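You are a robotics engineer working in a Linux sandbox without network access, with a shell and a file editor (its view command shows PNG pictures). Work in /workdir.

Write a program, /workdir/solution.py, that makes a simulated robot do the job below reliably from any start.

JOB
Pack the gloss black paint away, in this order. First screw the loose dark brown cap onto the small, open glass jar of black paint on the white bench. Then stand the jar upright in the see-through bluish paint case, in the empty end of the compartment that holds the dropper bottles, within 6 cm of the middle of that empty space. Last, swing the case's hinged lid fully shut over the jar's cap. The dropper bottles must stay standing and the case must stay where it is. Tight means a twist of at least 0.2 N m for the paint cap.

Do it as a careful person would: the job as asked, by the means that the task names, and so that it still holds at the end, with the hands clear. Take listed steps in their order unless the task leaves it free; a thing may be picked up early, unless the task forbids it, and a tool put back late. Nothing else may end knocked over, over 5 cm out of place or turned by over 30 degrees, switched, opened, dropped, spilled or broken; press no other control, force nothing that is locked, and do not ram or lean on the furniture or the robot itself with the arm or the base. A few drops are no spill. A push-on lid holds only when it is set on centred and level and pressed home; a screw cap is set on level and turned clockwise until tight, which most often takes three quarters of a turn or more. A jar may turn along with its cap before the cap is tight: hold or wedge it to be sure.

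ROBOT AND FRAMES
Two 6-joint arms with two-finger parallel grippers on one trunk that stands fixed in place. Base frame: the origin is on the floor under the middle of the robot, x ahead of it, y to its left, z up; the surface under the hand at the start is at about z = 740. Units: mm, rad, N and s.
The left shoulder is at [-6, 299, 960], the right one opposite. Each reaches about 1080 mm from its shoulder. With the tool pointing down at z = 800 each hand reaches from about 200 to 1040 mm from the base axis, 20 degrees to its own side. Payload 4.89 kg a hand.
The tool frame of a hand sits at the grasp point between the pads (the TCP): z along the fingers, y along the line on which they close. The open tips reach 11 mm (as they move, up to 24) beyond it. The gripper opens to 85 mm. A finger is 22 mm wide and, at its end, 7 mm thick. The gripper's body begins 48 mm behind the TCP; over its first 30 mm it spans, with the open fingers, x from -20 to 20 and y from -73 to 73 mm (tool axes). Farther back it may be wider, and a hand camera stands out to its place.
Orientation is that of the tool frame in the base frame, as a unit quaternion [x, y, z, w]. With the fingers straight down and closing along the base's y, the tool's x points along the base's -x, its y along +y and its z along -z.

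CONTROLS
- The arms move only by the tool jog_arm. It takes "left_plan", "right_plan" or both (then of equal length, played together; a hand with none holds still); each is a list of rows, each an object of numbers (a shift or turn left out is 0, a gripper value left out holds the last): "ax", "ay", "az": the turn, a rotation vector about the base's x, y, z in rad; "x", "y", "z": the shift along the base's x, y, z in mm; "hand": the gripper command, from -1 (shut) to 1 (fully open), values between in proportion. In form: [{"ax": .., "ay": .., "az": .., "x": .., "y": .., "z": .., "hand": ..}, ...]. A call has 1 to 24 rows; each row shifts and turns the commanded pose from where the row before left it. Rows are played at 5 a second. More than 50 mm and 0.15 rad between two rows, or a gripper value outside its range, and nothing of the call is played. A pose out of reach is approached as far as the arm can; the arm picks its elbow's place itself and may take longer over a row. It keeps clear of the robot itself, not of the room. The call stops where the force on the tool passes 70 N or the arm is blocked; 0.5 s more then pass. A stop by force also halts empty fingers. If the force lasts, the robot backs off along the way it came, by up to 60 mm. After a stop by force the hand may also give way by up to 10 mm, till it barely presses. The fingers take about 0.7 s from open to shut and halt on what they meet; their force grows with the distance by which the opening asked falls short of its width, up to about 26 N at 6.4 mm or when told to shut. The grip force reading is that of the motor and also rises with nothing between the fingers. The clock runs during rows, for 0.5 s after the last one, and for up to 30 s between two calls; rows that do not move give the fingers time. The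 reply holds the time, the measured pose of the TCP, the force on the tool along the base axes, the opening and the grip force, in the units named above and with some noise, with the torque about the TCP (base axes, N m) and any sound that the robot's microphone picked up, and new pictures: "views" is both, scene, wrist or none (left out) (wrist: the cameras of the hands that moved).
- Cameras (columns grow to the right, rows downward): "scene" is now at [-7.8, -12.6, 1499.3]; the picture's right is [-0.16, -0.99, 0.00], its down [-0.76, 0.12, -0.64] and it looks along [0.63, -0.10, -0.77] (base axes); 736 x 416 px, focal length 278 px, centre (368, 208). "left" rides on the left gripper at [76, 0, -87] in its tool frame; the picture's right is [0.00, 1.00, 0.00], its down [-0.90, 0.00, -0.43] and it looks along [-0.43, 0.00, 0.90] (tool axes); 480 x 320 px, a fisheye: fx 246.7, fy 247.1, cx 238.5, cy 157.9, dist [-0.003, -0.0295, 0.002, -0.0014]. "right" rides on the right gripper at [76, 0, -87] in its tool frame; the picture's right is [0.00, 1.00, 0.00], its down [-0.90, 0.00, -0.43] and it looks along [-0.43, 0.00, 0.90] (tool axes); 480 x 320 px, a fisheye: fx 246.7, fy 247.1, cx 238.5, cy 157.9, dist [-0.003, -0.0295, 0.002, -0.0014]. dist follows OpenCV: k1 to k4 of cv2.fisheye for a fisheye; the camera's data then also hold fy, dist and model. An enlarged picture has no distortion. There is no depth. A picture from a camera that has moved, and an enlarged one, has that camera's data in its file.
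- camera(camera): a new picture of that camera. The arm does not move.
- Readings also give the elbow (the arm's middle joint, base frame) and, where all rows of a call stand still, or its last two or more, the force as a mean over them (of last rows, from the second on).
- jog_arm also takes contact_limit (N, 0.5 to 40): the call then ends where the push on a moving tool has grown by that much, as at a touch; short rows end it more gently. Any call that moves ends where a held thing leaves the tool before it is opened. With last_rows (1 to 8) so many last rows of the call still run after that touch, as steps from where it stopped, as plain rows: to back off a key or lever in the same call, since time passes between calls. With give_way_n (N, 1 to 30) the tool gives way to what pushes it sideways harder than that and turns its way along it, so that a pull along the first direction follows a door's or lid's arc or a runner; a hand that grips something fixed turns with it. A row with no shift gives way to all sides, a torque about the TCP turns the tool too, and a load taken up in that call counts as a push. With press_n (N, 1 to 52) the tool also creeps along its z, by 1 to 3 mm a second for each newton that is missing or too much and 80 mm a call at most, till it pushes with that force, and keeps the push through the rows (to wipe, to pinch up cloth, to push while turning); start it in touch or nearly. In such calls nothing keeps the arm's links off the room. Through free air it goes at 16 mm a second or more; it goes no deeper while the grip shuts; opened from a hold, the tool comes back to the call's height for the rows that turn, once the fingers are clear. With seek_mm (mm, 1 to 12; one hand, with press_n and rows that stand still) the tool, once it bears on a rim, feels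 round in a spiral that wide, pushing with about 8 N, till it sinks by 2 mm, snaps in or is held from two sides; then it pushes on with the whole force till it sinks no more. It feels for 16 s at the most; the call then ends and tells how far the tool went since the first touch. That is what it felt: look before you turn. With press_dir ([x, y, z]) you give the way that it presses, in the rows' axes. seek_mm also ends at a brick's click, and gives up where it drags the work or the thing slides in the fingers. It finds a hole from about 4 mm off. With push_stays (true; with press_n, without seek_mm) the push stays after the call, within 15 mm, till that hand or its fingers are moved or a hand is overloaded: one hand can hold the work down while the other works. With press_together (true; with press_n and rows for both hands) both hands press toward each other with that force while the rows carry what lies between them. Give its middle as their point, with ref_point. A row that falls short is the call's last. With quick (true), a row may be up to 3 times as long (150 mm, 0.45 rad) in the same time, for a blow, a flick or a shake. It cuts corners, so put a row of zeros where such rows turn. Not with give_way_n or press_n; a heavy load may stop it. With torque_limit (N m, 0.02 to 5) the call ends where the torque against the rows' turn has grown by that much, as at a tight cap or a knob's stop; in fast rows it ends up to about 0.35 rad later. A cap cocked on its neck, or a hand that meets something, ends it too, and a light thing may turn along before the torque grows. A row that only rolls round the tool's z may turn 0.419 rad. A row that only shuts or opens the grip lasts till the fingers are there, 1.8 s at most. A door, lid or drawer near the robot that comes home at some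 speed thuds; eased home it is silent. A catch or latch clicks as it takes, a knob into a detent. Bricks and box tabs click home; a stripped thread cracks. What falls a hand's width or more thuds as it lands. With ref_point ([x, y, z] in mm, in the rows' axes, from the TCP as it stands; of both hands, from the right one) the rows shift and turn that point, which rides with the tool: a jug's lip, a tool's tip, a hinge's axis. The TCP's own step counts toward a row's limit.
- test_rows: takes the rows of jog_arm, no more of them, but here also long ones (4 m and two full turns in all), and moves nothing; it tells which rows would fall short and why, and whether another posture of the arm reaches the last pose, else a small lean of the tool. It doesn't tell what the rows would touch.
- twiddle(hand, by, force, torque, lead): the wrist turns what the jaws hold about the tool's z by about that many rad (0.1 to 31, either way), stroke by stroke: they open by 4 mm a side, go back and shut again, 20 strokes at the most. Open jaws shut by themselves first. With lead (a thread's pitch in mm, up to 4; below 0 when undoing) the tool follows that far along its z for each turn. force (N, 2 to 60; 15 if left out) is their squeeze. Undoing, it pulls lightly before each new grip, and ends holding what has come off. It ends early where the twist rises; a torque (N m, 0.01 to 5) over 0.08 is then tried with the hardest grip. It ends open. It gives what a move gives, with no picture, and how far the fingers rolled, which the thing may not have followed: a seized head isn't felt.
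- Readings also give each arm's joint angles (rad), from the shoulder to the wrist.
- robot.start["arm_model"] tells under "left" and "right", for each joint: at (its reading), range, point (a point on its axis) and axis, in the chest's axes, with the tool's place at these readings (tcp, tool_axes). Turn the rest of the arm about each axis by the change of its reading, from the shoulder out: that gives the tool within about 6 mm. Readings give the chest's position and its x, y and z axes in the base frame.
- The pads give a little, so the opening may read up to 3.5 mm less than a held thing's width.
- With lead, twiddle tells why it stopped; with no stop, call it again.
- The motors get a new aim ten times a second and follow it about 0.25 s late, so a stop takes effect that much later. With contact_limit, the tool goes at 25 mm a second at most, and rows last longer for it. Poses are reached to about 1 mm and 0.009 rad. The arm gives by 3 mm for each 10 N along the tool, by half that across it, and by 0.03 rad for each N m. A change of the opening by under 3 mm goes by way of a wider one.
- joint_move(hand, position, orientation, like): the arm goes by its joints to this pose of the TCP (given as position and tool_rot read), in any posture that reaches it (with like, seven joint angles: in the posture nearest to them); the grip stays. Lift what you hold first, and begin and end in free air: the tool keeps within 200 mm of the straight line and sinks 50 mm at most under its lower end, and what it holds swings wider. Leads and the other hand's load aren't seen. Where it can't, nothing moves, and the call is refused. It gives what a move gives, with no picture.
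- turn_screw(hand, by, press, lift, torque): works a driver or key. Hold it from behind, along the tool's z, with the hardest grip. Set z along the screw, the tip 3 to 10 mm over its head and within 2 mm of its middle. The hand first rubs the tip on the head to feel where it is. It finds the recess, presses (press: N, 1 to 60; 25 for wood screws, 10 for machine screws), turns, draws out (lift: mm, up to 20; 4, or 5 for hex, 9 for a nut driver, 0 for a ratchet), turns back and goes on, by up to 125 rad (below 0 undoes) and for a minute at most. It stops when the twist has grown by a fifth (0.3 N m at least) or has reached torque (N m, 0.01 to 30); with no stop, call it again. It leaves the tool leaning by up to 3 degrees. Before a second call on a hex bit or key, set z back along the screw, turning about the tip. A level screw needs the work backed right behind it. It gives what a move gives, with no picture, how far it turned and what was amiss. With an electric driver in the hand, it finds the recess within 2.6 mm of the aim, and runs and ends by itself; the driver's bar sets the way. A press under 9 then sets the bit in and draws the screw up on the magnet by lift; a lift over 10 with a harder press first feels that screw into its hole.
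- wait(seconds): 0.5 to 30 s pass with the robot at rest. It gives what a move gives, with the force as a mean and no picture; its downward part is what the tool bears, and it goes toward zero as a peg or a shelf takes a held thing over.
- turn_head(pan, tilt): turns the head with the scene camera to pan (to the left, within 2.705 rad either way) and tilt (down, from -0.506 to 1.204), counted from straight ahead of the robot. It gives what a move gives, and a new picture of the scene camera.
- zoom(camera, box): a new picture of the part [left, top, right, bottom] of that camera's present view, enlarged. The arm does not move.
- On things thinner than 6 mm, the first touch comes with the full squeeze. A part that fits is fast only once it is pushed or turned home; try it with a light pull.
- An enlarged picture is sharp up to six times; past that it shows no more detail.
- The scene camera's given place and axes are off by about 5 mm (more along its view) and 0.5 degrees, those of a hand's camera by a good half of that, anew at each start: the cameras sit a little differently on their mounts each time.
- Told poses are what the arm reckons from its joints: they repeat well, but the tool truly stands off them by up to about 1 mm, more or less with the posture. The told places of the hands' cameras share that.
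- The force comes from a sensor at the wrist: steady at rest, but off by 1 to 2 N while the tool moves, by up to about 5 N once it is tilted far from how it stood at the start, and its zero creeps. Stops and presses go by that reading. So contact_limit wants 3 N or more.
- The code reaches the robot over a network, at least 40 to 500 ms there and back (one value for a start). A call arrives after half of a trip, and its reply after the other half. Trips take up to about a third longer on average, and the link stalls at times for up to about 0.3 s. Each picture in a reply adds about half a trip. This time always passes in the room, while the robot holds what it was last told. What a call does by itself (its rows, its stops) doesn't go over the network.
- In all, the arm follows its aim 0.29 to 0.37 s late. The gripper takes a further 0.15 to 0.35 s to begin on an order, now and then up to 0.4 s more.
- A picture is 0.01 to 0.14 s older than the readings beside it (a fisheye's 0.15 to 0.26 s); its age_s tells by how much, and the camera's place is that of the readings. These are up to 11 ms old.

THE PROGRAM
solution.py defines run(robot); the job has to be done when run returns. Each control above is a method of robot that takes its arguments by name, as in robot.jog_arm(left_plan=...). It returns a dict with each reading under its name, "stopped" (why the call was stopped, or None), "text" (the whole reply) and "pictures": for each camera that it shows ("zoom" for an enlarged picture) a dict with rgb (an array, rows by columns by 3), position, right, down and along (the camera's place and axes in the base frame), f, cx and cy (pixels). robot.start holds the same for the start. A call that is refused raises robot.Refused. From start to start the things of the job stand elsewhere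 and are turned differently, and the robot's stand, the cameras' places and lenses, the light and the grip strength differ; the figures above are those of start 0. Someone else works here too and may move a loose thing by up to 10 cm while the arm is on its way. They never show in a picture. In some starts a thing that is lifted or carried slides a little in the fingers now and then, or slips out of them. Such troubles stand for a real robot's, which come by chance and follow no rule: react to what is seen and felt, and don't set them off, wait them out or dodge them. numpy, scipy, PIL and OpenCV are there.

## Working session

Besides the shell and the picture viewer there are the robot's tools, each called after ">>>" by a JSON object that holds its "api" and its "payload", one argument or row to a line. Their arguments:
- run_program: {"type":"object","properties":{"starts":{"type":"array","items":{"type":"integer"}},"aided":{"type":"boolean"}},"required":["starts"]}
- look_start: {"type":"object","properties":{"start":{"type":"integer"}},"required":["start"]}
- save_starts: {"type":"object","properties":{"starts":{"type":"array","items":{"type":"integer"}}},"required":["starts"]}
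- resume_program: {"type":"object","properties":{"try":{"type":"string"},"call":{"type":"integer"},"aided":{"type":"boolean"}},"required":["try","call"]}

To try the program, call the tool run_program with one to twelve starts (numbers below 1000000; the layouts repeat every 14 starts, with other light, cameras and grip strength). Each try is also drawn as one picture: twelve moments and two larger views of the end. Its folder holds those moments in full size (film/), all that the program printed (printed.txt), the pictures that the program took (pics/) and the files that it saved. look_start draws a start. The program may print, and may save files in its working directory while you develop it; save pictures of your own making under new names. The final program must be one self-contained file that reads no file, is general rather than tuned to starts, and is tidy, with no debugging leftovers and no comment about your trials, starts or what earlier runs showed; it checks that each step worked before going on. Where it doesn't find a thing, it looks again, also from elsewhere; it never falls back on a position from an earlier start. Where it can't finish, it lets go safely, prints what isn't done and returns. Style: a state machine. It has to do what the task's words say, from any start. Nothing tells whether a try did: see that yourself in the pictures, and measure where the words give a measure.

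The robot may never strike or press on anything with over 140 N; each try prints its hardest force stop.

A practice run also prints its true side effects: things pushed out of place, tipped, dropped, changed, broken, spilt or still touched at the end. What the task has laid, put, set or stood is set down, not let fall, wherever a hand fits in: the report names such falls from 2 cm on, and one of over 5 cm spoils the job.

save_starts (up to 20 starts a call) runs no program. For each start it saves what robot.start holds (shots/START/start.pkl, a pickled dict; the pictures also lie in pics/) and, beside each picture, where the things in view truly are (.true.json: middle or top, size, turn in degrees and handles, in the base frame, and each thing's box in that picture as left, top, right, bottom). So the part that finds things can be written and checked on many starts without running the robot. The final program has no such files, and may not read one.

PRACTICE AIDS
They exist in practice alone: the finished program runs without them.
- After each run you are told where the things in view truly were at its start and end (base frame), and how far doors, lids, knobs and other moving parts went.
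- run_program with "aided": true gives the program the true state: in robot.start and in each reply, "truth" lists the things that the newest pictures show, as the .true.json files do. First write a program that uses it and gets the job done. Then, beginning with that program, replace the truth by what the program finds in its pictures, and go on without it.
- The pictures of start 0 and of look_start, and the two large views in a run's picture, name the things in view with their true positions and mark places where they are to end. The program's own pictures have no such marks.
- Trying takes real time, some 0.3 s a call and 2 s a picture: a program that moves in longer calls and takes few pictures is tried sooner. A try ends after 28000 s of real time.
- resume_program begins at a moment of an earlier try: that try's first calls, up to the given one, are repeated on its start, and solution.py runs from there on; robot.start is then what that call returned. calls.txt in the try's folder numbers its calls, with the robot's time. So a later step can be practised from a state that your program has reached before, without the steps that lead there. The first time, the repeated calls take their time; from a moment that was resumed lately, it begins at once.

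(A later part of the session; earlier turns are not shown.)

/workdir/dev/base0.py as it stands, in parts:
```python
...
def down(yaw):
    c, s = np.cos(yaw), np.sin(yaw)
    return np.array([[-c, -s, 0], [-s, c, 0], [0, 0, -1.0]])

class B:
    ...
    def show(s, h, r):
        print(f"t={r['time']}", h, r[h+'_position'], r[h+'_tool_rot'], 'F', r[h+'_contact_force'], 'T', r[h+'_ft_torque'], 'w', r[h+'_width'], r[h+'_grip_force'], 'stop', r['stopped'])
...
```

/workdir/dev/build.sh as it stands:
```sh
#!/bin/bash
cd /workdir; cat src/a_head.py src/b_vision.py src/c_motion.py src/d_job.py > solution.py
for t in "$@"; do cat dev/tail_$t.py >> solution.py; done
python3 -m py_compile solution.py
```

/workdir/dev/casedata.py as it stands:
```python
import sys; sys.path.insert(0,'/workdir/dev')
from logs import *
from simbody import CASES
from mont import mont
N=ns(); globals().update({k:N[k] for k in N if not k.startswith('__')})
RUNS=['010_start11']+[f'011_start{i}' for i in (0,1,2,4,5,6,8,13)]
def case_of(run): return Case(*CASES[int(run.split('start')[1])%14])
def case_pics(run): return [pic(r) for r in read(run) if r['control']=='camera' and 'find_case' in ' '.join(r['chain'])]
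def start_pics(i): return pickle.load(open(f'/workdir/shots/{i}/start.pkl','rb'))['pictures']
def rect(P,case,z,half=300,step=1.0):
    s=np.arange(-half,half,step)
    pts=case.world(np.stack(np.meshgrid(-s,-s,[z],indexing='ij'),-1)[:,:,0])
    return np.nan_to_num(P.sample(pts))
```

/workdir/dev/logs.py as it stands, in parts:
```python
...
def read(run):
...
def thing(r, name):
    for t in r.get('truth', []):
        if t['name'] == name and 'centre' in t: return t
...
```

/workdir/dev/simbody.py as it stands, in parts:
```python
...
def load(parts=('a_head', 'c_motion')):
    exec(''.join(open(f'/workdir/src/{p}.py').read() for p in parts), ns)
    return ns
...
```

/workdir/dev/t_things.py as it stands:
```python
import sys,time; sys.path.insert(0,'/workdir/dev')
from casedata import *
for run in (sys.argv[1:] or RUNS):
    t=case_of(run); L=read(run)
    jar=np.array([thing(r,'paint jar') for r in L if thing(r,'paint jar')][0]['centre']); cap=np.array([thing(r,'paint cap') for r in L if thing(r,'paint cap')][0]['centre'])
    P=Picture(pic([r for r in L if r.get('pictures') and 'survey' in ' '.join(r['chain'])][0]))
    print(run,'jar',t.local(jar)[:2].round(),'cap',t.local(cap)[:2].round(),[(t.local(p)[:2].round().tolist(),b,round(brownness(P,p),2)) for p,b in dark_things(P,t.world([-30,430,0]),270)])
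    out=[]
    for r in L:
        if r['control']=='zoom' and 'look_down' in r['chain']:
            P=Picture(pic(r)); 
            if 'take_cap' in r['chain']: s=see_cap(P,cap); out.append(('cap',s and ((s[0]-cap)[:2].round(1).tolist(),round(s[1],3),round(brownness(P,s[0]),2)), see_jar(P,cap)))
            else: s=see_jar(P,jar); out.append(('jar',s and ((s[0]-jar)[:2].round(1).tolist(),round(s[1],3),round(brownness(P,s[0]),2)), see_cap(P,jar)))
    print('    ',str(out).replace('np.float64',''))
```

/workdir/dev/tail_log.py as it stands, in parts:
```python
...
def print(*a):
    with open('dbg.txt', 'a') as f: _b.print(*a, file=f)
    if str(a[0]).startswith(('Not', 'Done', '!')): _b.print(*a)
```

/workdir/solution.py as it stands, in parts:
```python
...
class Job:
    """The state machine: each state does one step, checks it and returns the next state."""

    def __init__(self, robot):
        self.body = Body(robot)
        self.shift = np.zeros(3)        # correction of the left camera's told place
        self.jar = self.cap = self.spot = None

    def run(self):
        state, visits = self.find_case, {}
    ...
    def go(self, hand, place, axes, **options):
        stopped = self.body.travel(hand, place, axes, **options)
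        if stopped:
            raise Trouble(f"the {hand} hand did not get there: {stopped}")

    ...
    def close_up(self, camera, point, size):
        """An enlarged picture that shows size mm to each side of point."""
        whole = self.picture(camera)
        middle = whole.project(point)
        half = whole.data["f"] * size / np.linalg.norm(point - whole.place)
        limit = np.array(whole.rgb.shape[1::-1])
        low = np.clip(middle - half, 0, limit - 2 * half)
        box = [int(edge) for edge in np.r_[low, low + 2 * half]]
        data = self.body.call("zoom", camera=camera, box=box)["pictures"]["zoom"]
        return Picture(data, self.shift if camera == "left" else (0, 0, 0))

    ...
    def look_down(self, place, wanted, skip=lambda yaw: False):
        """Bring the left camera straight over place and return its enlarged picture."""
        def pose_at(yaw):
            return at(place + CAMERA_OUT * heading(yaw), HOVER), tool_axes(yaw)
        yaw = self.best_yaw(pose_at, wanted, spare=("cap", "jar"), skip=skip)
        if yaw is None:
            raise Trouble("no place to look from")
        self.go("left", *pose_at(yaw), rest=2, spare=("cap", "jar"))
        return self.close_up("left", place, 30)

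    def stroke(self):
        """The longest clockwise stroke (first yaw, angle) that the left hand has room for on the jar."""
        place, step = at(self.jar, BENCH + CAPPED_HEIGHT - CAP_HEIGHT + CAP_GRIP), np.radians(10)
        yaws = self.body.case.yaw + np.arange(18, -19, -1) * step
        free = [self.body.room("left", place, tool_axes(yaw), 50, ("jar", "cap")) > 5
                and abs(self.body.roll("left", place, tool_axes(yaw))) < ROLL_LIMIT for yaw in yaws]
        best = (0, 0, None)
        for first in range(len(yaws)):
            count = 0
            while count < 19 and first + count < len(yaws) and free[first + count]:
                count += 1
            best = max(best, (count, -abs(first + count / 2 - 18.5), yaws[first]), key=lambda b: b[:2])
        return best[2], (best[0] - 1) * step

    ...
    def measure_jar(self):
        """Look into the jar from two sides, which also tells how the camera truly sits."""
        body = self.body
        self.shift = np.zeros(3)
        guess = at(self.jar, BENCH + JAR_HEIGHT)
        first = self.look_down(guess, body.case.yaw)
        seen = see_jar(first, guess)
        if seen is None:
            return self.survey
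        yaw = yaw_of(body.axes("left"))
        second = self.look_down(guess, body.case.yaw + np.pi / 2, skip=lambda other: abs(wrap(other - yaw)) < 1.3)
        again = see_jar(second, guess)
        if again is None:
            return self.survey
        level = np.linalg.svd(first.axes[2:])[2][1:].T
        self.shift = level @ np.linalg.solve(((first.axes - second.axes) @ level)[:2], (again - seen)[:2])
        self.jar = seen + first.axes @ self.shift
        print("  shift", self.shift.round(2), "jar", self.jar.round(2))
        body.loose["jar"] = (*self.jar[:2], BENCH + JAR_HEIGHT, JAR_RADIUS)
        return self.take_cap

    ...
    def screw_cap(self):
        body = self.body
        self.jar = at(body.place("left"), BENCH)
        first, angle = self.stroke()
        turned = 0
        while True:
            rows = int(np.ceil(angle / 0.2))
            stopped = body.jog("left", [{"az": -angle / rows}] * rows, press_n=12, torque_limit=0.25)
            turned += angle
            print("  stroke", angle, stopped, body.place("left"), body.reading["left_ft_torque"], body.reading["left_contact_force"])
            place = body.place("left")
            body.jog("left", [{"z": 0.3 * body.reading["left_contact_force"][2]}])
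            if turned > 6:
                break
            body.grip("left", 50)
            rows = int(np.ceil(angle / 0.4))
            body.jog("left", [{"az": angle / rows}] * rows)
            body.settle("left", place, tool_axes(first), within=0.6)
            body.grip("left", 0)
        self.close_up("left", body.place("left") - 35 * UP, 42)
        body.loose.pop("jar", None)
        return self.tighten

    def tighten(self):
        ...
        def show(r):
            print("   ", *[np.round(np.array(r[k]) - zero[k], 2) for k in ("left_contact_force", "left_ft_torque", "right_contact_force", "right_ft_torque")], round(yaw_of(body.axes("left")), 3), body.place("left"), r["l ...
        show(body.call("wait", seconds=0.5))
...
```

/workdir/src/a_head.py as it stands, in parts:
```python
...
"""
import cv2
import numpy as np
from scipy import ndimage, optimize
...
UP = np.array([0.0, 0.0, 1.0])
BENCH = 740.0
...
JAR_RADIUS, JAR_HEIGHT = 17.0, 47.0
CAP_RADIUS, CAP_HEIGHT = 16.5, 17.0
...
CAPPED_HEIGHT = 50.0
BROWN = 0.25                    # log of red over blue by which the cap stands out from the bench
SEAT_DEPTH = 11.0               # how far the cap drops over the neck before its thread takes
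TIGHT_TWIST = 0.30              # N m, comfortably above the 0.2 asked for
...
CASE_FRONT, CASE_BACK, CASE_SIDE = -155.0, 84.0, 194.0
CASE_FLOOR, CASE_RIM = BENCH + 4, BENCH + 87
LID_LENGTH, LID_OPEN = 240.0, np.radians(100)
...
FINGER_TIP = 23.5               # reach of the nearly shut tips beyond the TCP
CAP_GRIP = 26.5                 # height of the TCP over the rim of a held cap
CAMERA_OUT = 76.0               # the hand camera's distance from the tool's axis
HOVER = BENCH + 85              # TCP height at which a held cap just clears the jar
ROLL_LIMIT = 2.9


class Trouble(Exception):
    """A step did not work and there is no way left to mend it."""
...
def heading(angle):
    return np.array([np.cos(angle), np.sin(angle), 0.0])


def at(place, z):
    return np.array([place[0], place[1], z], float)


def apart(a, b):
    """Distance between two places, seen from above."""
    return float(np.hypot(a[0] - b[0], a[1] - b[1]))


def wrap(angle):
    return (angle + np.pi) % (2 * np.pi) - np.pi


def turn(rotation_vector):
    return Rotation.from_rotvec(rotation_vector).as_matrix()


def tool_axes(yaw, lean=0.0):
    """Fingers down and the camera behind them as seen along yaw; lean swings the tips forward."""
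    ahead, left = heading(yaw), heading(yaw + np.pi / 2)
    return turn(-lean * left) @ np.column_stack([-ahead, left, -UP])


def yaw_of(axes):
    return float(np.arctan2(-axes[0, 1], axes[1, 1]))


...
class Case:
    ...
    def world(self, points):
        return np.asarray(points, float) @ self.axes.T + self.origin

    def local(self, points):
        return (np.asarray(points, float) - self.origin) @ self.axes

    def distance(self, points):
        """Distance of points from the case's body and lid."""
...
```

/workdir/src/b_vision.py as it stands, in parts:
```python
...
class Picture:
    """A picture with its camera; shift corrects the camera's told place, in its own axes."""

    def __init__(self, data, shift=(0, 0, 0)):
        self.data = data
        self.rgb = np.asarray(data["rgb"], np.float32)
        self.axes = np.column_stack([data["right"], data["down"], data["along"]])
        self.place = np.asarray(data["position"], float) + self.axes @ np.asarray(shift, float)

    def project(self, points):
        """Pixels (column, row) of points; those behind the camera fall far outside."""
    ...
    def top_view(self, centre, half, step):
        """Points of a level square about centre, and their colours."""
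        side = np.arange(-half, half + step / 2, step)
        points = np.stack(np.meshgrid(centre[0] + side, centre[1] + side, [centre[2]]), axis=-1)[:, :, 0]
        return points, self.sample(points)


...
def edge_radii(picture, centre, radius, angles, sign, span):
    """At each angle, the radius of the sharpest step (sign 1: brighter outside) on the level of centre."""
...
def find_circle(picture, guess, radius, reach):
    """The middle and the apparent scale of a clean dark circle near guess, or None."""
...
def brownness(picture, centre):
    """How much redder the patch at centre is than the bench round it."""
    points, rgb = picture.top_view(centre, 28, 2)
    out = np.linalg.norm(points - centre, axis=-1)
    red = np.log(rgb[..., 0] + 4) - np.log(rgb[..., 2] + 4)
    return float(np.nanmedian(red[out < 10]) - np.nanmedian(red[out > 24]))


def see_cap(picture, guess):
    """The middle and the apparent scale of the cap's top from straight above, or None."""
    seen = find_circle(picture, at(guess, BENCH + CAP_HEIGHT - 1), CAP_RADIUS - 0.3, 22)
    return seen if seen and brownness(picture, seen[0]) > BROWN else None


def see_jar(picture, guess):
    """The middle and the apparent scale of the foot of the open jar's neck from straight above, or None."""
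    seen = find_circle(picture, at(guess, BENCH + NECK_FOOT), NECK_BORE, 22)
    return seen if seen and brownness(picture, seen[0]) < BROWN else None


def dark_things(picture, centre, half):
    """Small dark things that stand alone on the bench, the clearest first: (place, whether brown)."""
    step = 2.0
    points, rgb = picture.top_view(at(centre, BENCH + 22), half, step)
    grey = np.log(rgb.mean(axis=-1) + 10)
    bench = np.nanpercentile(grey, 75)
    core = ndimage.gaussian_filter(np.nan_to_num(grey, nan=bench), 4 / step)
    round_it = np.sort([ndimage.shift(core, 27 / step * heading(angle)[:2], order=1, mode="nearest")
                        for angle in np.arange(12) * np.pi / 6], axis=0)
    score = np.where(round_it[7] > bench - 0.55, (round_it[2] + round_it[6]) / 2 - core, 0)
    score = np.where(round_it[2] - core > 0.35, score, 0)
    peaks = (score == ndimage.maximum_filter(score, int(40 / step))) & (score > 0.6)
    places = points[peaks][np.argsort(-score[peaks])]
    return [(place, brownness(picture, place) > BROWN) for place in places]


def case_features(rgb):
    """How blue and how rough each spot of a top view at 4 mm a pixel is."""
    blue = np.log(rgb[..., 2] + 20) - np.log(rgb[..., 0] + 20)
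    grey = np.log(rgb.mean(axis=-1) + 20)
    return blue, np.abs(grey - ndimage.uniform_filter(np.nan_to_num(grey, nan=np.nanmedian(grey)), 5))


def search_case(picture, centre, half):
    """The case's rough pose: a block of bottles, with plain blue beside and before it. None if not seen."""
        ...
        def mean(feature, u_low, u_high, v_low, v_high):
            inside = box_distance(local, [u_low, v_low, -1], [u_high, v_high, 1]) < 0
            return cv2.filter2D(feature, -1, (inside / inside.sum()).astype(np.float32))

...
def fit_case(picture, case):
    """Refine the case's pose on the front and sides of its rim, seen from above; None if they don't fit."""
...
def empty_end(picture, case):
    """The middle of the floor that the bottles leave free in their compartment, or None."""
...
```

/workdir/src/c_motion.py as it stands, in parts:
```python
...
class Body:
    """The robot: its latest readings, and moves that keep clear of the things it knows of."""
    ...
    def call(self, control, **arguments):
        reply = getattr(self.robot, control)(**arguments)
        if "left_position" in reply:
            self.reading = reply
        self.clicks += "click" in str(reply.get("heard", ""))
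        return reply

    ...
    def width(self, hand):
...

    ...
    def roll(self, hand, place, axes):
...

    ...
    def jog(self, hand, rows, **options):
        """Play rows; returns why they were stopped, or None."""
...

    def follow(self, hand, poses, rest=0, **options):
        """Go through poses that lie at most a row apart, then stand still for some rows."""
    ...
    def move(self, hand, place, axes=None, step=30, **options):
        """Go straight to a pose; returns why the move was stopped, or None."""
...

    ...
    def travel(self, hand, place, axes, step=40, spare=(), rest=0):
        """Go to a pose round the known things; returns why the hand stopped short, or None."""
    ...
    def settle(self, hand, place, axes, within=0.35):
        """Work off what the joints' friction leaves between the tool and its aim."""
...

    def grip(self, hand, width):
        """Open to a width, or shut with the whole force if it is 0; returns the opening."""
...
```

```bash
cd /workdir && python3 - <<'E'
s=open('src/b_vision.py').read()
s=s.replace('''"""A picture with its camera; shift corrects the camera's told place, in its own axes."""''','''"""A picture with its camera; shift corrects the camera's told place."""''')
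s=s.replace('''np.asarray(data["position"], float) + self.axes @ np.asarray(shift, float)''','''np.asarray(data["position"], float) + shift''')
a=s.index('def dark_things'); b=s.index('def case_features')
s=s[:a]+'''def cap_edges(picture, place, yaw):
    """How far out the far top edge and the near rim of a cap held at place show."""
    arc = np.radians(np.linspace(-22, 22, 23))
    edges = [edge_radii(picture, place - depth * UP, CAP_RADIUS, yaw + side + arc, 1, 7)
             for depth, side in ((CAP_GRIP - CAP_HEIGHT + 1, 0), (CAP_GRIP, np.pi))]
    return np.median(np.nan_to_num(edges), axis=1)


def dark_things(picture, centre, half):
    """Small dark things that stand alone on the bench, the clearest first: (place, whether brown)."""
    step = 2.0
    points, rgb = picture.top_view(at(centre, BENCH + 22), half, step)
    grey = np.log(rgb.mean(axis=-1) + 10)
    core = ndimage.gaussian_filter(np.nan_to_num(grey, nan=np.nanmin(grey)), 4 / step)
    round_it = np.sort([ndimage.shift(core, 26 / step * heading(angle)[:2], order=1)
                        for angle in np.arange(12) * np.pi / 6], axis=0)
    alone = (round_it[7] > np.nanpercentile(grey, 75) - 0.6) & (round_it[1] - core > 0.3) & ~np.isnan(grey)
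    score = np.where(alone, np.minimum(round_it - core, 1.2)[[0, 1, 3, 6]].mean(axis=0), 0)
    peaks = (score == ndimage.maximum_filter(score, int(44 / step))) & (score > 0.5)
    places = points[peaks][np.argsort(-score[peaks])]
    return [(place, brownness(picture, place) > BROWN) for place in places]


'''+s[b:]
open('src/b_vision.py','w').write(s)

s=open('src/c_motion.py').read()
s=s.replace('''        reply = getattr(self.robot, control)(**arguments)
''','''        try:
            reply = getattr(self.robot, control)(**arguments)
        except self.robot.Refused as refusal:
            raise Trouble(f"{control} was refused: {refusal}") from refusal
''')
open('src/c_motion.py','w').write(s)
s=open('src/a_head.py').read()
s=s.replace('''ROLL_LIMIT = 2.9
''','''HANG = CAPPED_HEIGHT - CAP_HEIGHT + CAP_GRIP    # height of the TCP over the foot of a jar held by its cap
ROLL_LIMIT = 2.9
RIGHT_REST = np.array([330.0, -330.0, 1200.0])
''')
s=s.replace('import cv2\n','from collections import Counter\n\nimport cv2\n')
open('src/a_head.py','w').write(s)
E
cat > src/d_job.py <<'E'
# ---------------------------------------------------------------- the job

class Job:
    """The state machine: each state does one step, checks it and returns the next state."""

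    def __init__(self, robot):
        self.body = Body(robot)
        self.shift = np.zeros(3)        # correction of the left camera's told place, in tool axes
        self.calibrated = False
        self.case_view = None           # the picture that the case was measured in, and the tool's axes then
        self.jar = self.cap = self.spot = None
        self.misses = []                # places where a close look did not show what was expected
        self.held = self.held_edges = None      # the held cap's rim in the tool frame, and how it looked
        self.to_do = ["screw the cap on", "stand the jar in the case", "shut the lid"]

    def run(self):
        state, visits = self.find_case, Counter()
        try:
            while state:
                visits[state] += 1
                if visits[state] > 6:
                    raise Trouble(f"step {state.__name__} keeps failing")
                print(state.__name__, self.body.reading["time"])
                state = state()
            print("Done: the capped jar stands in the shut case.")
        except Trouble as trouble:
            self.let_go()
            print(f"Not done: {', '.join(self.to_do)} ({trouble}).")

    # ---- helpers

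    def go(self, hand, place, axes, **options):
        stopped = self.body.travel(hand, place, axes, **options)
        if stopped:
            raise Trouble(f"the {hand} hand did not get there: {stopped}")

    def seen_by(self, camera, data):
        return Picture(data, self.body.axes("left") @ self.shift if camera == "left" else np.zeros(3))

    def picture(self, camera):
        return self.seen_by(camera, self.body.call("camera", camera=camera)["pictures"][camera])

    def close_up(self, camera, point, size, whole=None):
        """An enlarged picture that shows size mm to each side of point."""
        whole = whole or self.picture(camera)
        half = whole.data["f"] * size / np.linalg.norm(point - whole.place)
        low = np.clip(whole.project(point) - half, 0, np.array(whole.rgb.shape[1::-1]) - 2 * half)
        box = [int(edge) for edge in np.r_[low, low + 2 * half]]
        return self.seen_by(camera, self.body.call("zoom", camera=camera, box=box)["pictures"]["zoom"])

    def holding(self, hand):
        return 28 < self.body.width(hand) < 36

    def best_yaw(self, pose_at, wanted, width=None, spare=(), skip=lambda yaw: False):
        """The yaw near wanted whose pose leaves the left arm room."""
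        best = (-np.inf, None)
        for yaw in wanted + np.radians(np.arange(-180, 180, 10)):
            pose = pose_at(yaw)
            room = self.body.room("left", *pose, width, spare)
            if room > 2 and not skip(yaw) and abs(self.body.roll("left", *pose)) < ROLL_LIMIT:
                rear = max(0, self.body.case.local(pose[0])[0] - 40)
                best = max(best, (min(room, 20) - 6 * abs(yaw - wanted) - 0.15 * rear, yaw))
        if best[1] is None:
            raise Trouble("the left hand has no room where it is needed")
        return best[1]

    def look_down(self, place, wanted, skip=lambda yaw: False):
        """Bring the left camera straight over place and return its enlarged picture."""
        def pose_at(yaw):
            return at(place + CAMERA_OUT * heading(yaw), HOVER), tool_axes(yaw)
        yaw = self.best_yaw(pose_at, wanted, spare=("cap", "jar"), skip=skip)
        self.go("left", *pose_at(yaw), rest=2, spare=("cap", "jar"))
        return self.close_up("left", at(place, BENCH + 25), 36)

    def missed(self, place):
        self.misses.append(place)
        return self.survey

    def held_cap_edges(self):
        place = self.body.place("left")
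        return cap_edges(self.close_up("left", place - 18 * UP, 32), place, yaw_of(self.body.axes("left")))

    def stroke(self):
        """The longest clockwise stroke (first yaw, angle) that the left hand has room for on the jar."""
        place, step = at(self.jar, BENCH + HANG), np.radians(10)
        yaws = self.body.case.yaw + np.arange(18, -19, -1) * step
        free = [self.body.room("left", place, tool_axes(yaw), 50, ("jar", "cap")) > 5
                and abs(self.body.roll("left", place, tool_axes(yaw))) < ROLL_LIMIT for yaw in yaws]
        best = (0, 0, None)
        for first in range(len(yaws)):
            count = 0
            while count < 19 and first + count < len(yaws) and free[first + count]:
                count += 1
            best = max(best, (count, -abs(first + count / 2 - 18.5), yaws[first]), key=lambda b: b[:2])
        if best[0] < 3:
            raise Trouble("there is no room to turn the cap")
        return best[2], (best[0] - 1) * step

    def set_down(self, floor):
        """Lower the left hand's load onto the level floor and let go; returns whether it touched."""
        body = self.body
        place = at(body.place("left"), floor + body.load["left"])
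        if body.place("left")[2] > place[2] + 25:
            body.move("left", place + 25 * UP, step=15)
        touched = body.move("left", place - 3 * UP, step=3, contact_limit=4)
        print("  down", touched, body.place("left"))
        body.grip("left", 50)
        body.load["left"] = 0
        return bool(touched)

    def let_go(self):
        """Put down what is held and lift the hands clear, as far as that can be done."""
        body = self.body
        try:
            if self.holding("right"):
                body.grip("right", 60)
                body.move("right", body.place("right") - 60 * body.axes("right")[:, 2], step=15)
            if body.load["left"] and self.holding("left"):
                if body.load["left"] < HANG:
                    body.travel("left", at(self.cap, HOVER), body.axes("left"))
                self.set_down(BENCH)
            for hand in ("left", "right"):
                body.move(hand, at(body.place(hand), max(body.place(hand)[2], CASE_RIM + 100)), step=15)
        except Trouble as trouble:
            print(f"The hands could not be cleared: {trouble}.")

    # ---- states

    def find_case(self):
        """Spot the case with the head."""
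        body = self.body
        self.go("right", RIGHT_REST, tool_axes(0))
        for pan in (body.reading["head pan, tilt"][0], 0.0, 0.7, -0.7):
            data = body.call("turn_head", pan=pan, tilt=0.8)["pictures"]["scene"]
            body.case = search_case(self.seen_by("scene", data), (600, 0), 700)
            if body.case:
                return self.measure_case
        raise Trouble("the case is not to be seen")

    def measure_case(self):
        """Measure the case and its empty end from above."""
        body = self.body
        for u, v in ((-45, 0), (-45, 70), (-80, -40)):
            if body.travel("left", body.case.world([u, v, CASE_RIM + 260]), tool_axes(body.case.yaw), rest=2):
                continue
            picture = self.picture("left")
            rough = search_case(picture, body.case.origin, 300)
            case = rough and fit_case(picture, rough)
            self.spot = case and empty_end(picture, case)
            if self.spot is not None:
                body.case, self.case_view = case, (picture.data, body.axes("left"))
                print("  case", case.origin.round(1), round(case.yaw, 3), self.spot.round(1))
                return self.survey
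        return self.find_case

    def survey(self):
        """Look over the bench for the jar and, unless it is in the hand, the cap."""
        body, case = self.body, self.body.case
        found = {"cap": self.cap} if body.load["left"] else {}
        views = [(-64, 400), (-150, 380), (-64, 580), (30, 330), (-64, -330)]
        for u, v in views[len(self.misses) % 2:] + views[:len(self.misses) % 2]:
            if body.travel("left", case.world([u, v, BENCH + 280]), tool_axes(case.yaw), rest=2):
                continue
            things = dark_things(self.picture("left"), case.world([u + 20, v, 0]), 280)
            print("  things", [(case.local(p)[:2].round().tolist(), b) for p, b in things])
            things.sort(key=lambda thing: sum(apart(thing[0], miss) < 20 for miss in self.misses))
            for place, brown in things:
                if case.distance(place) > 8:
                    found.setdefault("cap" if brown else "jar", place)
            if len(found) == 2:
                self.jar, self.cap = found["jar"], found["cap"]
                body.loose = {"jar": (*self.jar[:2], BENCH + JAR_HEIGHT, JAR_RADIUS)}
                if body.load["left"]:
                    return self.set_cap
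                body.loose["cap"] = (*self.cap[:2], BENCH + CAP_HEIGHT, CAP_RADIUS)
                return self.take_cap if self.calibrated else self.measure_jar
        raise Trouble(f"the {'cap' if 'jar' in found else 'jar'} is not to be seen")

    def measure_jar(self):
        """Look into the jar from two sides, which also tells how the camera truly sits."""
        body = self.body
        looks = []
        for wanted in (0, np.pi / 2):
            picture = self.look_down(self.jar, body.case.yaw + wanted, skip=lambda yaw: any(
                abs(wrap(yaw - yaw_of(look[2]))) < 1.3 for look in looks))
            seen = see_jar(picture, self.jar)
            if seen is None:
                return self.missed(self.jar)
            looks.append((*seen, body.axes("left"), picture.place[2] - seen[0][2]))
        (first, scale, axes, height), (second, _, other_axes, _) = looks
        shift = np.r_[np.linalg.solve((axes - other_axes)[:2, :2], (second - first)[:2]), height * (1 - 1 / scale)]
        print("  shift", shift.round(2))
        if np.linalg.norm(shift[:2]) > 11:
            return self.survey
        self.shift, self.calibrated = shift, True
        self.jar = first + axes @ shift
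        body.loose["jar"] = (*self.jar[:2], BENCH + JAR_HEIGHT, JAR_RADIUS)
        data, view_axes = self.case_view
        spot = body.case.local(self.spot)
        body.case = fit_case(Picture(data, view_axes @ shift), body.case) or body.case
        self.spot = body.case.world(spot)
        print("  jar", self.jar.round(2), "case", body.case.origin.round(1), round(body.case.yaw, 3))
        return self.take_cap

    def take_cap(self):
        """Take the cap by its upper part, level and centred, and note how it sits in the fingers."""
        body = self.body
        wanted = self.stroke()[0]
        seen = see_cap(self.look_down(self.cap, wanted), self.cap)
        print("  cap", seen)
        if seen is None:
            return self.missed(self.cap)
        self.cap = seen[0]
        place = at(self.cap, BENCH + CAP_GRIP)
        axes = tool_axes(self.best_yaw(lambda yaw: (place, tool_axes(yaw)), wanted, 56, ("cap", "bench")))
        body.grip("left", 56)
        self.go("left", at(place, HOVER), axes, spare=("cap", "jar"))
        if not body.move("left", place, axes, step=5, contact_limit=5):
            body.settle("left", place, axes)
            body.grip("left", 0)
        print("  at", body.place("left"), body.width("left"))
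        if not self.holding("left"):
            body.grip("left", 56)
            body.move("left", at(place, HOVER), step=15)
            return self.survey
        self.held = np.array([(axes.T @ (place - body.place("left")))[0], 0, body.place("left")[2] - BENCH])
        self.held_edges = self.held_cap_edges()
        print("  edges", self.held_edges.round(2))
        body.loose.pop("cap", None)
        body.load["left"] = CAP_GRIP
        body.move("left", at(place, HOVER), step=15)
        return self.set_cap

    def put_cap_back(self):
        """The cap has slid in the fingers: stand it on the bench, to take it afresh."""
        body = self.body
        place = at(self.cap, BENCH + CAP_GRIP)
        yaw = self.best_yaw(lambda yaw: (place, tool_axes(yaw)), yaw_of(body.axes("left")), 56, ("bench",))
        self.go("left", at(place, HOVER), tool_axes(yaw), spare=("jar",))
        self.set_down(BENCH)
        body.move("left", at(place, HOVER), step=15)
        return self.take_cap

    def cap_lost(self):
        print("! cap lost", self.body.place("left"), self.body.width("left"))
        self.body.load["left"] = 0
        self.body.grip("left", 56)
        self.body.move("left", at(self.body.place("left"), max(HOVER, self.body.place("left")[2])), step=15)
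        return self.survey

    def set_cap(self):
        """Lower the cap over the jar's neck."""
        body = self.body
        if not self.holding("left"):
            return self.cap_lost
        yaw = self.stroke()[0]
        seen = see_jar(self.look_down(self.jar, yaw), self.jar)
        if not self.holding("left"):
            return self.cap_lost
        edges = self.held_cap_edges() - self.held_edges
        print("  jar", seen, "edges", edges.round(2), body.width("left"))
        if np.abs(edges).max() > 0.8:
            print("! slid", edges)
            return self.put_cap_back
        if seen is None:
            return self.missed(self.jar)
        self.jar, axes = seen[0], tool_axes(yaw)
        body.loose["jar"] = (*self.jar[:2], BENCH + JAR_HEIGHT, JAR_RADIUS)
        on_rim = at(self.jar, BENCH + JAR_HEIGHT) - axes @ self.held
        self.go("left", at(on_rim, HOVER), axes, spare=("jar",), rest=1)
        print("  edges", (self.held_cap_edges() - self.held_edges).round(2), body.width("left"))
        body.move("left", on_rim + 4 * UP, axes, step=4)
        body.settle("left", on_rim + 3 * UP, axes)
        print("  aim", on_rim.round(2), body.place("left"))
        touched = body.move("left", body.place("left") - (SEAT_DEPTH + 7) * UP, step=2, contact_limit=4)
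        print("  touch", touched, body.place("left"), body.width("left"))
        if touched and body.place("left")[2] > on_rim[2] - SEAT_DEPTH / 2:
            print("! seek", body.jog("left", [{"x": 0.0}] * 2, press_n=8, seek_mm=3), body.place("left"))
        if touched and self.holding("left") and abs(body.place("left")[2] - on_rim[2] + SEAT_DEPTH) < 2.5:
            return self.screw_cap
        print("! not seated")
        body.move("left", at(body.place("left"), HOVER), step=8)
        return self.set_cap

    def screw_cap(self):
        """Run the cap down its thread, pressing the jar on the bench, till the jar turns along."""
        body = self.body
        self.jar = at(body.place("left"), BENCH)
        body.loose.pop("jar", None)
        first, angle = self.stroke()
        top = body.place("left")[2]
        for count in range(int(6 / angle) + 1):
            if count:
                place = body.place("left")
                body.grip("left", 50)
                rows = int(np.ceil(angle / 0.4))
                body.jog("left", [{"az": wrap(first - angle / 2 - yaw_of(body.axes("left"))) / rows + angle / 2 / rows}] * rows)
                body.settle("left", place, tool_axes(first), within=0.6)
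                body.grip("left", 0)
            rows = int(np.ceil(angle / 0.2))
            stopped = body.jog("left", [{"az": -angle / rows}] * rows, press_n=12, torque_limit=0.25)
            print("  stroke", round(angle, 2), stopped, body.place("left"), body.reading["left_ft_torque"], body.width("left"))
            body.jog("left", [{"z": 0.3 * body.reading["left_contact_force"][2]}])
        print("  sunk", top - body.place("left")[2], (self.held_cap_edges() - self.held_edges).round(2))
        body.load["left"] = HANG
        return self.tighten

    def tighten(self):
        """Hold the jar with the right hand, over its place in the case, and twist the cap tight."""
        body, case = self.body, self.body.case
        yaw = case.yaw + np.radians(60)
        hold, axes = tool_axes(yaw, np.radians(60)), tool_axes(yaw + np.pi + 0.25)
        grasp = at(self.spot - 15 * case.u, CASE_RIM + 58)
        back = grasp - 8 * hold[:, 2] - 70 * heading(yaw)
        body.grip("right", 60)
        self.go("right", back, hold)
        body.move("left", body.place("left") + 12 * UP, step=6)
        stage = case.world([case.local(grasp)[0], CASE_SIDE + 85, BENCH + HANG + 12])
        self.go("left", stage, axes, step=25, rest=1)
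        print("  edges", (self.held_cap_edges() - self.held_edges).round(2), body.width("left"))
        top = grasp + (HANG - 11) * UP
        body.move("left", at(stage, top[2]), axes, step=25)
        body.move("left", top, axes, step=25, rest=1)
        self.close_up("right", grasp + 15 * UP, 45)
        print("  edges", (self.held_cap_edges() - self.held_edges).round(2), body.width("left"))
        if not self.holding("left"):
            raise Trouble("the jar slipped out of the fingers")
        goal = body.place("left") - (HANG - 11) * UP - 8 * hold[:, 2]
        body.move("right", goal, hold, step=15)
        body.settle("right", goal, hold, within=0.6)
        zero = body.call("wait", seconds=0.5)
        print("  hold", body.grip("right", 0))
        twist = turned = 0
        while twist < TIGHT_TWIST and turned < 0.7:
            step = float(np.clip((TIGHT_TWIST - twist) / 2.0, 0.02, 0.08))
            body.jog("left", [{"az": -step / 2}] * 2 + [{"x": 0.0}] * 3)
            turned += step
            twist = body.reading["left_ft_torque"][2] - zero["left_ft_torque"][2]
        print("  twist", round(twist, 3), round(turned, 2), body.reading["right_ft_torque"], body.width("left"), body.width("right"))
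        body.grip("right", 60)
        body.move("right", back, hold, step=25)
        if twist < TIGHT_TWIST:
            raise Trouble("the cap does not come tight")
        self.to_do.remove("screw the cap on")
        return self.stand_jar

    def stand_jar(self):
        """Stand the jar in the case's empty end and see that it stands there."""
        body, case = self.body, self.body.case
        axes = tool_axes(case.yaw - np.pi / 2)
        body.move("left", at(self.spot, body.place("left")[2]), axes)
        self.set_down(CASE_FLOOR)
        body.move("left", at(self.spot, CASE_RIM + 40), step=15)
        self.go("left", at(self.spot - CAMERA_OUT * case.v, CASE_RIM + 40), axes, rest=2)
        top = at(self.spot, CASE_FLOOR + CAPPED_HEIGHT - 1)
        seen = find_circle(self.close_up("left", top, 36), top, CAP_RADIUS - 0.3, 22)
        print("  stands", seen)
        if seen is None:
            raise Trouble("the jar does not stand in the case")
        self.to_do.remove("stand the jar in the case")
        return self.shut_lid

    def shut_lid(self):
        """Take the lid's edge loosely between the right fingers and lead it down."""
        body, case = self.body, self.body.case
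        self.go("left", case.world([-60, 380, BENCH + 300]), tool_axes(case.yaw))
        gap = 56

        def pose(angle, v):
            lean = np.clip(np.pi / 2 - angle, -0.1, 0.6)
            axes = turn(-lean * case.v) @ tool_axes(case.yaw + np.pi / 2)
            edge = case.world([CASE_BACK - LID_LENGTH * np.cos(angle), v, CASE_RIM + LID_LENGTH * np.sin(angle)])
            return edge - (gap / 2 - 6) * axes[:, 1] + 4 * axes[:, 2], axes

        def room(v):
            place, axes = pose(angles[0], v)
            poses = [(place - 55 * axes[:, 2], axes)] + [pose(angle, v) for angle in angles[::4]]
            return min(40, *(body.room("right", *each, gap, ("case",)) for each in poses))

        angles = np.linspace(LID_OPEN - 0.09, np.radians(10), 25)
        v = max((-70, -100, -130, -160), key=room)
        print("  v", v, room(v))
        body.grip("right", gap)
        place, axes = pose(angles[0], v)
        self.go("right", place - 55 * axes[:, 2], axes)
        print("  on", body.move("right", place, axes, step=5, contact_limit=5))
        print("  swing", body.follow("right", [pose(angle, v) for angle in angles[1:]]), body.reading["right_contact_force"])
        body.move("right", body.place("right") - 40 * case.u, step=4)
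        print("  out", body.reading.get("heard"))
        body.move("right", body.place("right") + 60 * UP)
        return self.press_lid

    def press_lid(self):
        """Press the lid home at its catches; the height at which it is met tells that it is shut."""
        body, case = self.body, self.body.case
        case.lid = 0.0
        place = case.world([CASE_FRONT + 15, 0, CASE_RIM + FINGER_TIP + 4.5])
        axes = tool_axes(case.yaw + np.pi / 2)
        body.grip("right", 2)
        self.go("right", place + 30 * UP, axes)
        touched = body.move("right", place - 8 * UP, axes, step=2, contact_limit=12)
        gap = body.place("right")[2] - place[2]
        print("  press", touched, gap, body.clicks)
        body.move("right", place + 150 * UP)
        if not touched:
            case.lid = LID_OPEN
            return self.shut_lid
        return None if gap < 2 else self.press_lid


def run(robot):
    Job(robot).run()
E
cat >> dev/tail_log.py <<'E'
E
dev/build.sh log && python3 dev/t_things.py | grep -v "^     " | cut -c1-260; python3 - <<'E'
import pickle
s=pickle.load(open('/workdir/shots/0/start.pkl','rb')); print([k for k in s])
E
```

```text
010_start11 jar [-112.  363.] cap [ -6. 474.] [([-104.0, 356.0], False, -0.16), ([-102.0, 358.0], False, -0.16), ([-101.0, 359.0], False, -0.11), ([-106.0, 356.0], False, -0.19), ([-104.0, 359.0], False, -0.18), ([-105.0, 358.0], False, -0.19), ([-102.0, 361.0
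011_start0 jar [ 42. 276.] cap [ -6. 474.] [([-5.0, 470.0], True, 0.46), ([48.0, 279.0], False, 0.04)]
011_start1 jar [ 11. 535.] cap [ -6. 474.] [([-5.0, 470.0], True, 0.44), ([14.0, 533.0], False, -0.02)]
011_start2 jar [-158.  492.] cap [ -6. 474.] [([-7.0, 470.0], True, 0.49)]
011_start4 jar [-126.  497.] cap [ -6. 475.] [([-2.0, 474.0], True, 0.47), ([-120.0, 502.0], False, 0.01)]
011_start5 jar [-126.  233.] cap [ -6. 474.] [([-9.0, 465.0], True, 0.46), ([-133.0, 222.0], False, 0.01)]
011_start6 jar [ -8. 269.] cap [ -6. 475.] [([-6.0, 468.0], True, 0.44), ([-4.0, 266.0], False, 0.03), ([160.0, 614.0], False, 0.1)]
011_start8 jar [-99. 521.] cap [ -6. 475.] [([-2.0, 472.0], True, 0.46), ([-96.0, 522.0], False, 0.01)]
011_start13 jar [-50. 232.] cap [ -6. 475.] [([-6.0, 464.0], True, 0.47), ([-46.0, 226.0], False, 0.02)]
['stopped', 'text', 'time', 'left_position', 'left_tool_rot', 'left_contact_force', 'left_ft_torque', 'left_width', 'left_grip_force', 'left_joint angles', 'left_elbow', 'right_position', 'right_tool_rot', 'right_contact_force', 'right_ft_torque', 'right_width', 'right_grip_force', 'right_joint angles', 'right_elbow', 'chest position', 'chest axes', 'head pan, tilt', 'pictures', 'arm_model']
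```

```bash
cd /workdir && sed -i 's|np.minimum(round_it - core, 1.2)\[\[0, 1, 3, 6\]\]|np.tanh(round_it - core)[[0, 1, 3, 6]]|; s|& (score > 0.5)|\& (score > 0.45)|' src/b_vision.py && dev/build.sh log && python3 dev/t_things.py | grep -v "^     " | cut -c1-260
```

```text
010_start11 jar [-112.  363.] cap [ -6. 474.] [([-105.0, 361.0], False, -0.21), ([-3.0, 465.0], True, 0.47)]
011_start0 jar [ 42. 276.] cap [ -6. 474.] [([-5.0, 472.0], True, 0.46), ([48.0, 279.0], False, 0.04)]
011_start1 jar [ 11. 535.] cap [ -6. 474.] [([-5.0, 470.0], True, 0.44), ([14.0, 533.0], False, -0.02)]
011_start2 jar [-158.  492.] cap [ -6. 474.] [([-7.0, 470.0], True, 0.49)]
011_start4 jar [-126.  497.] cap [ -6. 475.] [([-2.0, 474.0], True, 0.47), ([-120.0, 502.0], False, 0.01)]
011_start5 jar [-126.  233.] cap [ -6. 474.] [([-9.0, 468.0], True, 0.46), ([-132.0, 224.0], False, 0.01)]
011_start6 jar [ -8. 269.] cap [ -6. 475.] [([-6.0, 470.0], True, 0.44), ([-4.0, 266.0], False, 0.03), ([158.0, 616.0], False, 0.1)]
011_start8 jar [-99. 521.] cap [ -6. 475.] [([-4.0, 472.0], True, 0.46), ([-96.0, 524.0], False, 0.01)]
011_start13 jar [-50. 232.] cap [ -6. 475.] [([-6.0, 464.0], True, 0.47), ([-46.0, 226.0], False, 0.02)]
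```

>>> {"api": "run_program", "payload": {
  "starts": [16,20,22],
  "aided": true
}}

```text
start 16: the program ran to its end; ended at 156 s after 100 calls; force stops 0; side effects: none; picture: runs/012_start16/film.png
truly, at the start (base frame, mm): paint jar middle [831.0, 339.0, 763.0], turned 157.0 degrees; paint case top [595.0, -121.0, 744.0], turned 135.0 degrees; paint case lid middle [669.0, -195.0, 948.0], turned to 100.0 degrees (shut 0.0, open 100.0); dropper bottle middle [460.0, -158.0, 784.0], turned 135.0 degrees; dropper bottle middle [442.0, -177.0, 784.0], turned 135.0 degrees; dropper bottle middle [479.0, -177.0, 784.0], turned 135.0 degrees; dropper bottle middle [423.0, -196.0, 784.0], turned 135.0 degrees; dropper bottle middle [498.0, -158.0, 784.0], turned 135.0 degrees; dropper bottle middle [498.0, -196.0, 784.0], turned 135.0 degrees; dropper bottle middle [480.0, -215.0, 784.0], turned 135.0 degrees; dropper bottle middle [498.0, -120.0, 784.0], turned 135.0 degrees; dropper bottle middle [517.0, -177.0, 784.0], turned 135.0 degrees; dropper bottle middle [517.0, -139.0, 784.0], turned 135.0 degrees; dropper bottle middle [461.0, -234.0, 784.0], turned 135.0 degrees; dropper bottle middle [517.0, -215.0, 784.0], turned 135.0 degrees; dropper bottle middle [536.0, -158.0, 784.0], turned 135.0 degrees
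truly, at the end (base frame, mm): paint jar middle [689.0, -30.0, 767.0], turned 61.0 degrees; paint case top [595.0, -121.0, 744.0], turned 135.0 degrees; paint case lid middle [567.0, -93.0, 826.0], turned to -0.0 degrees (shut 0.0, open 100.0); dropper bottle middle [536.0, -83.0, 784.0], turned 135.0 degrees; dropper bottle middle [517.0, -102.0, 784.0], turned 135.0 degrees; dropper bottle middle [574.0, -45.0, 784.0], turned 135.0 degrees; paint case middle [570.0, -96.0, 784.0], turned 135.0 degrees; dropper bottle middle [498.0, -120.0, 784.0], turned 135.0 degrees; dropper bottle middle [593.0, -26.0, 784.0], turned 135.0 degrees; dropper bottle middle [555.0, -101.0, 784.0], turned 135.0 degrees; dropper bottle middle [536.0, -120.0, 784.0], turned 135.0 degrees; dropper bottle middle [593.0, -63.0, 784.0], turned 135.0 degrees; dropper bottle middle [517.0, -139.0, 784.0], turned 135.0 degrees; dropper bottle middle [612.0, -45.0, 784.0], turned 135.0 degrees; dropper bottle middle [574.0, -120.0, 784.0], turned 135.0 degrees; dropper bottle middle [593.0, -101.0, 784.0], turned 135.0 degrees
truly, parts that move: paint case lid turns from 0 (shut) to 100 (open) degrees: 100 at the start, -0 to 100 on the way, -0 at the end; airbrush trigger slides from 0 (shut) to 4 (open) mm: -0 at the start, -0 to -0 on the way, -0 at the end
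Done: the capped jar stands in the shut case.

start 20: the program ran to its end; ended at 139 s after 85 calls; force stops 0; side effects: none; picture: runs/012_start20/film.png
truly, at the start (base frame, mm): paint jar middle [448.0, 554.0, 763.0], turned 15.0 degrees; paint case lid middle [561.0, 285.0, 948.0], turned to 100.0 degrees (shut 0.0, open 100.0); dropper bottle middle [388.0, 110.0, 784.0], turned -180.0 degrees; dropper bottle middle [388.0, 137.0, 784.0], turned -180.0 degrees; dropper bottle middle [441.0, 110.0, 784.0], turned -180.0 degrees; dropper bottle middle [441.0, 137.0, 784.0], turned -180.0 degrees; dropper bottle middle [388.0, 163.0, 784.0], turned -180.0 degrees; dropper bottle middle [468.0, 110.0, 784.0], turned -180.0 degrees; dropper bottle middle [415.0, 163.0, 784.0], turned -180.0 degrees; dropper bottle middle [468.0, 137.0, 784.0], turned -180.0 degrees; dropper bottle middle [441.0, 163.0, 784.0], turned -180.0 degrees; dropper bottle middle [495.0, 110.0, 784.0], turned -180.0 degrees; dropper bottle middle [414.0, 190.0, 784.0], turned -180.0 degrees; dropper bottle middle [468.0, 163.0, 784.0], turned -180.0 degrees; dropper bottle middle [441.0, 190.0, 784.0], turned -180.0 degrees; dropper bottle middle [388.0, 217.0, 784.0], turned -180.0 degrees
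truly, at the end (base frame, mm): paint jar middle [441.0, 416.0, 767.0], turned -86.0 degrees; paint case top [456.0, 285.0, 744.0], turned 180.0 degrees; paint case lid middle [417.0, 285.0, 826.0], turned to -0.0 degrees (shut 0.0, open 100.0); dropper bottle middle [388.0, 137.0, 784.0], turned -180.0 degrees; dropper bottle middle [388.0, 110.0, 784.0], turned -180.0 degrees; dropper bottle middle [388.0, 163.0, 784.0], turned -180.0 degrees; dropper bottle middle [388.0, 217.0, 784.0], turned -180.0 degrees; dropper bottle middle [415.0, 163.0, 784.0], turned -180.0 degrees; dropper bottle middle [414.0, 190.0, 784.0], turned -180.0 degrees; dropper bottle middle [388.0, 244.0, 784.0], turned -180.0 degrees; dropper bottle middle [414.0, 217.0, 784.0], turned -180.0 degrees; dropper bottle middle [441.0, 137.0, 784.0], turned -180.0 degrees; dropper bottle middle [441.0, 110.0, 784.0], turned -180.0 degrees; dropper bottle middle [441.0, 163.0, 784.0], turned -180.0 degrees; dropper bottle middle [441.0, 190.0, 784.0], turned -180.0 degrees; dropper bottle middle [414.0, 244.0, 784.0], turned -180.0 degrees
truly, parts that move: paint case lid turns from 0 (shut) to 100 (open) degrees: 100 at the start, -0 to 100 on the way, -0 at the end; airbrush trigger slides from 0 (shut) to 4 (open) mm: -0 at the start, -0 to -0 on the way, -0 at the end; pressure knob turns from 0 (shut) to 240 (open) degrees: 120 at the start, 120 to 120 on the way, 120 at the end
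Not done: shut the lid (the right hand did not get there: no free way).

start 22: the program ran to its end; ended at 174 s after 109 calls; force stops 0; side effects: none; picture: runs/012_start22/film.png
truly, at the start (base frame, mm): paint jar middle [407.0, 756.0, 763.0], turned -73.0 degrees; paint case lid middle [611.0, 235.0, 948.0], turned to 100.0 degrees (shut 0.0, open 100.0)
truly, at the end (base frame, mm): paint jar middle [490.0, 366.0, 767.0], turned -174.0 degrees; paint case top [506.0, 235.0, 744.0], turned 180.0 degrees; paint case lid middle [467.0, 235.0, 826.0], turned to -0.0 degrees (shut 0.0, open 100.0); dropper bottle middle [438.0, 221.0, 784.0], turned -180.0 degrees; dropper bottle middle [438.0, 274.0, 784.0], turned -180.0 degrees; dropper bottle middle [438.0, 194.0, 784.0], turned -180.0 degrees; paint case middle [471.0, 235.0, 784.0], turned 180.0 degrees; dropper bottle middle [438.0, 301.0, 784.0], turned -180.0 degrees; dropper bottle middle [438.0, 167.0, 784.0], turned -180.0 degrees; dropper bottle middle [464.0, 221.0, 784.0], turned -180.0 degrees; dropper bottle middle [464.0, 274.0, 784.0], turned -180.0 degrees; dropper bottle middle [464.0, 194.0, 784.0], turned -180.0 degrees; dropper bottle middle [464.0, 301.0, 784.0], turned -180.0 degrees; dropper bottle middle [464.0, 167.0, 784.0], turned -180.0 degrees; dropper bottle middle [491.0, 247.0, 784.0], turned -180.0 degrees; dropper bottle middle [491.0, 221.0, 784.0], turned -180.0 degrees
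truly, parts that move: paint case lid turns from 0 (shut) to 100 (open) degrees: 100 at the start, -0 to 100 on the way, -0 at the end; airbrush trigger slides from 0 (shut) to 4 (open) mm: -0 at the start, -0 to -0 on the way, -0 at the end; pressure knob turns from 0 (shut) to 240 (open) degrees: 120 at the start, 120 to 120 on the way, 120 at the end; compressor switch turns from -14 (shut) to 14 (open) degrees: -14 at the start, -14 to -14 on the way, -14 at the end
! slid [ 0.55 -0.9 ]
Done: the capped jar stands in the shut case.
```

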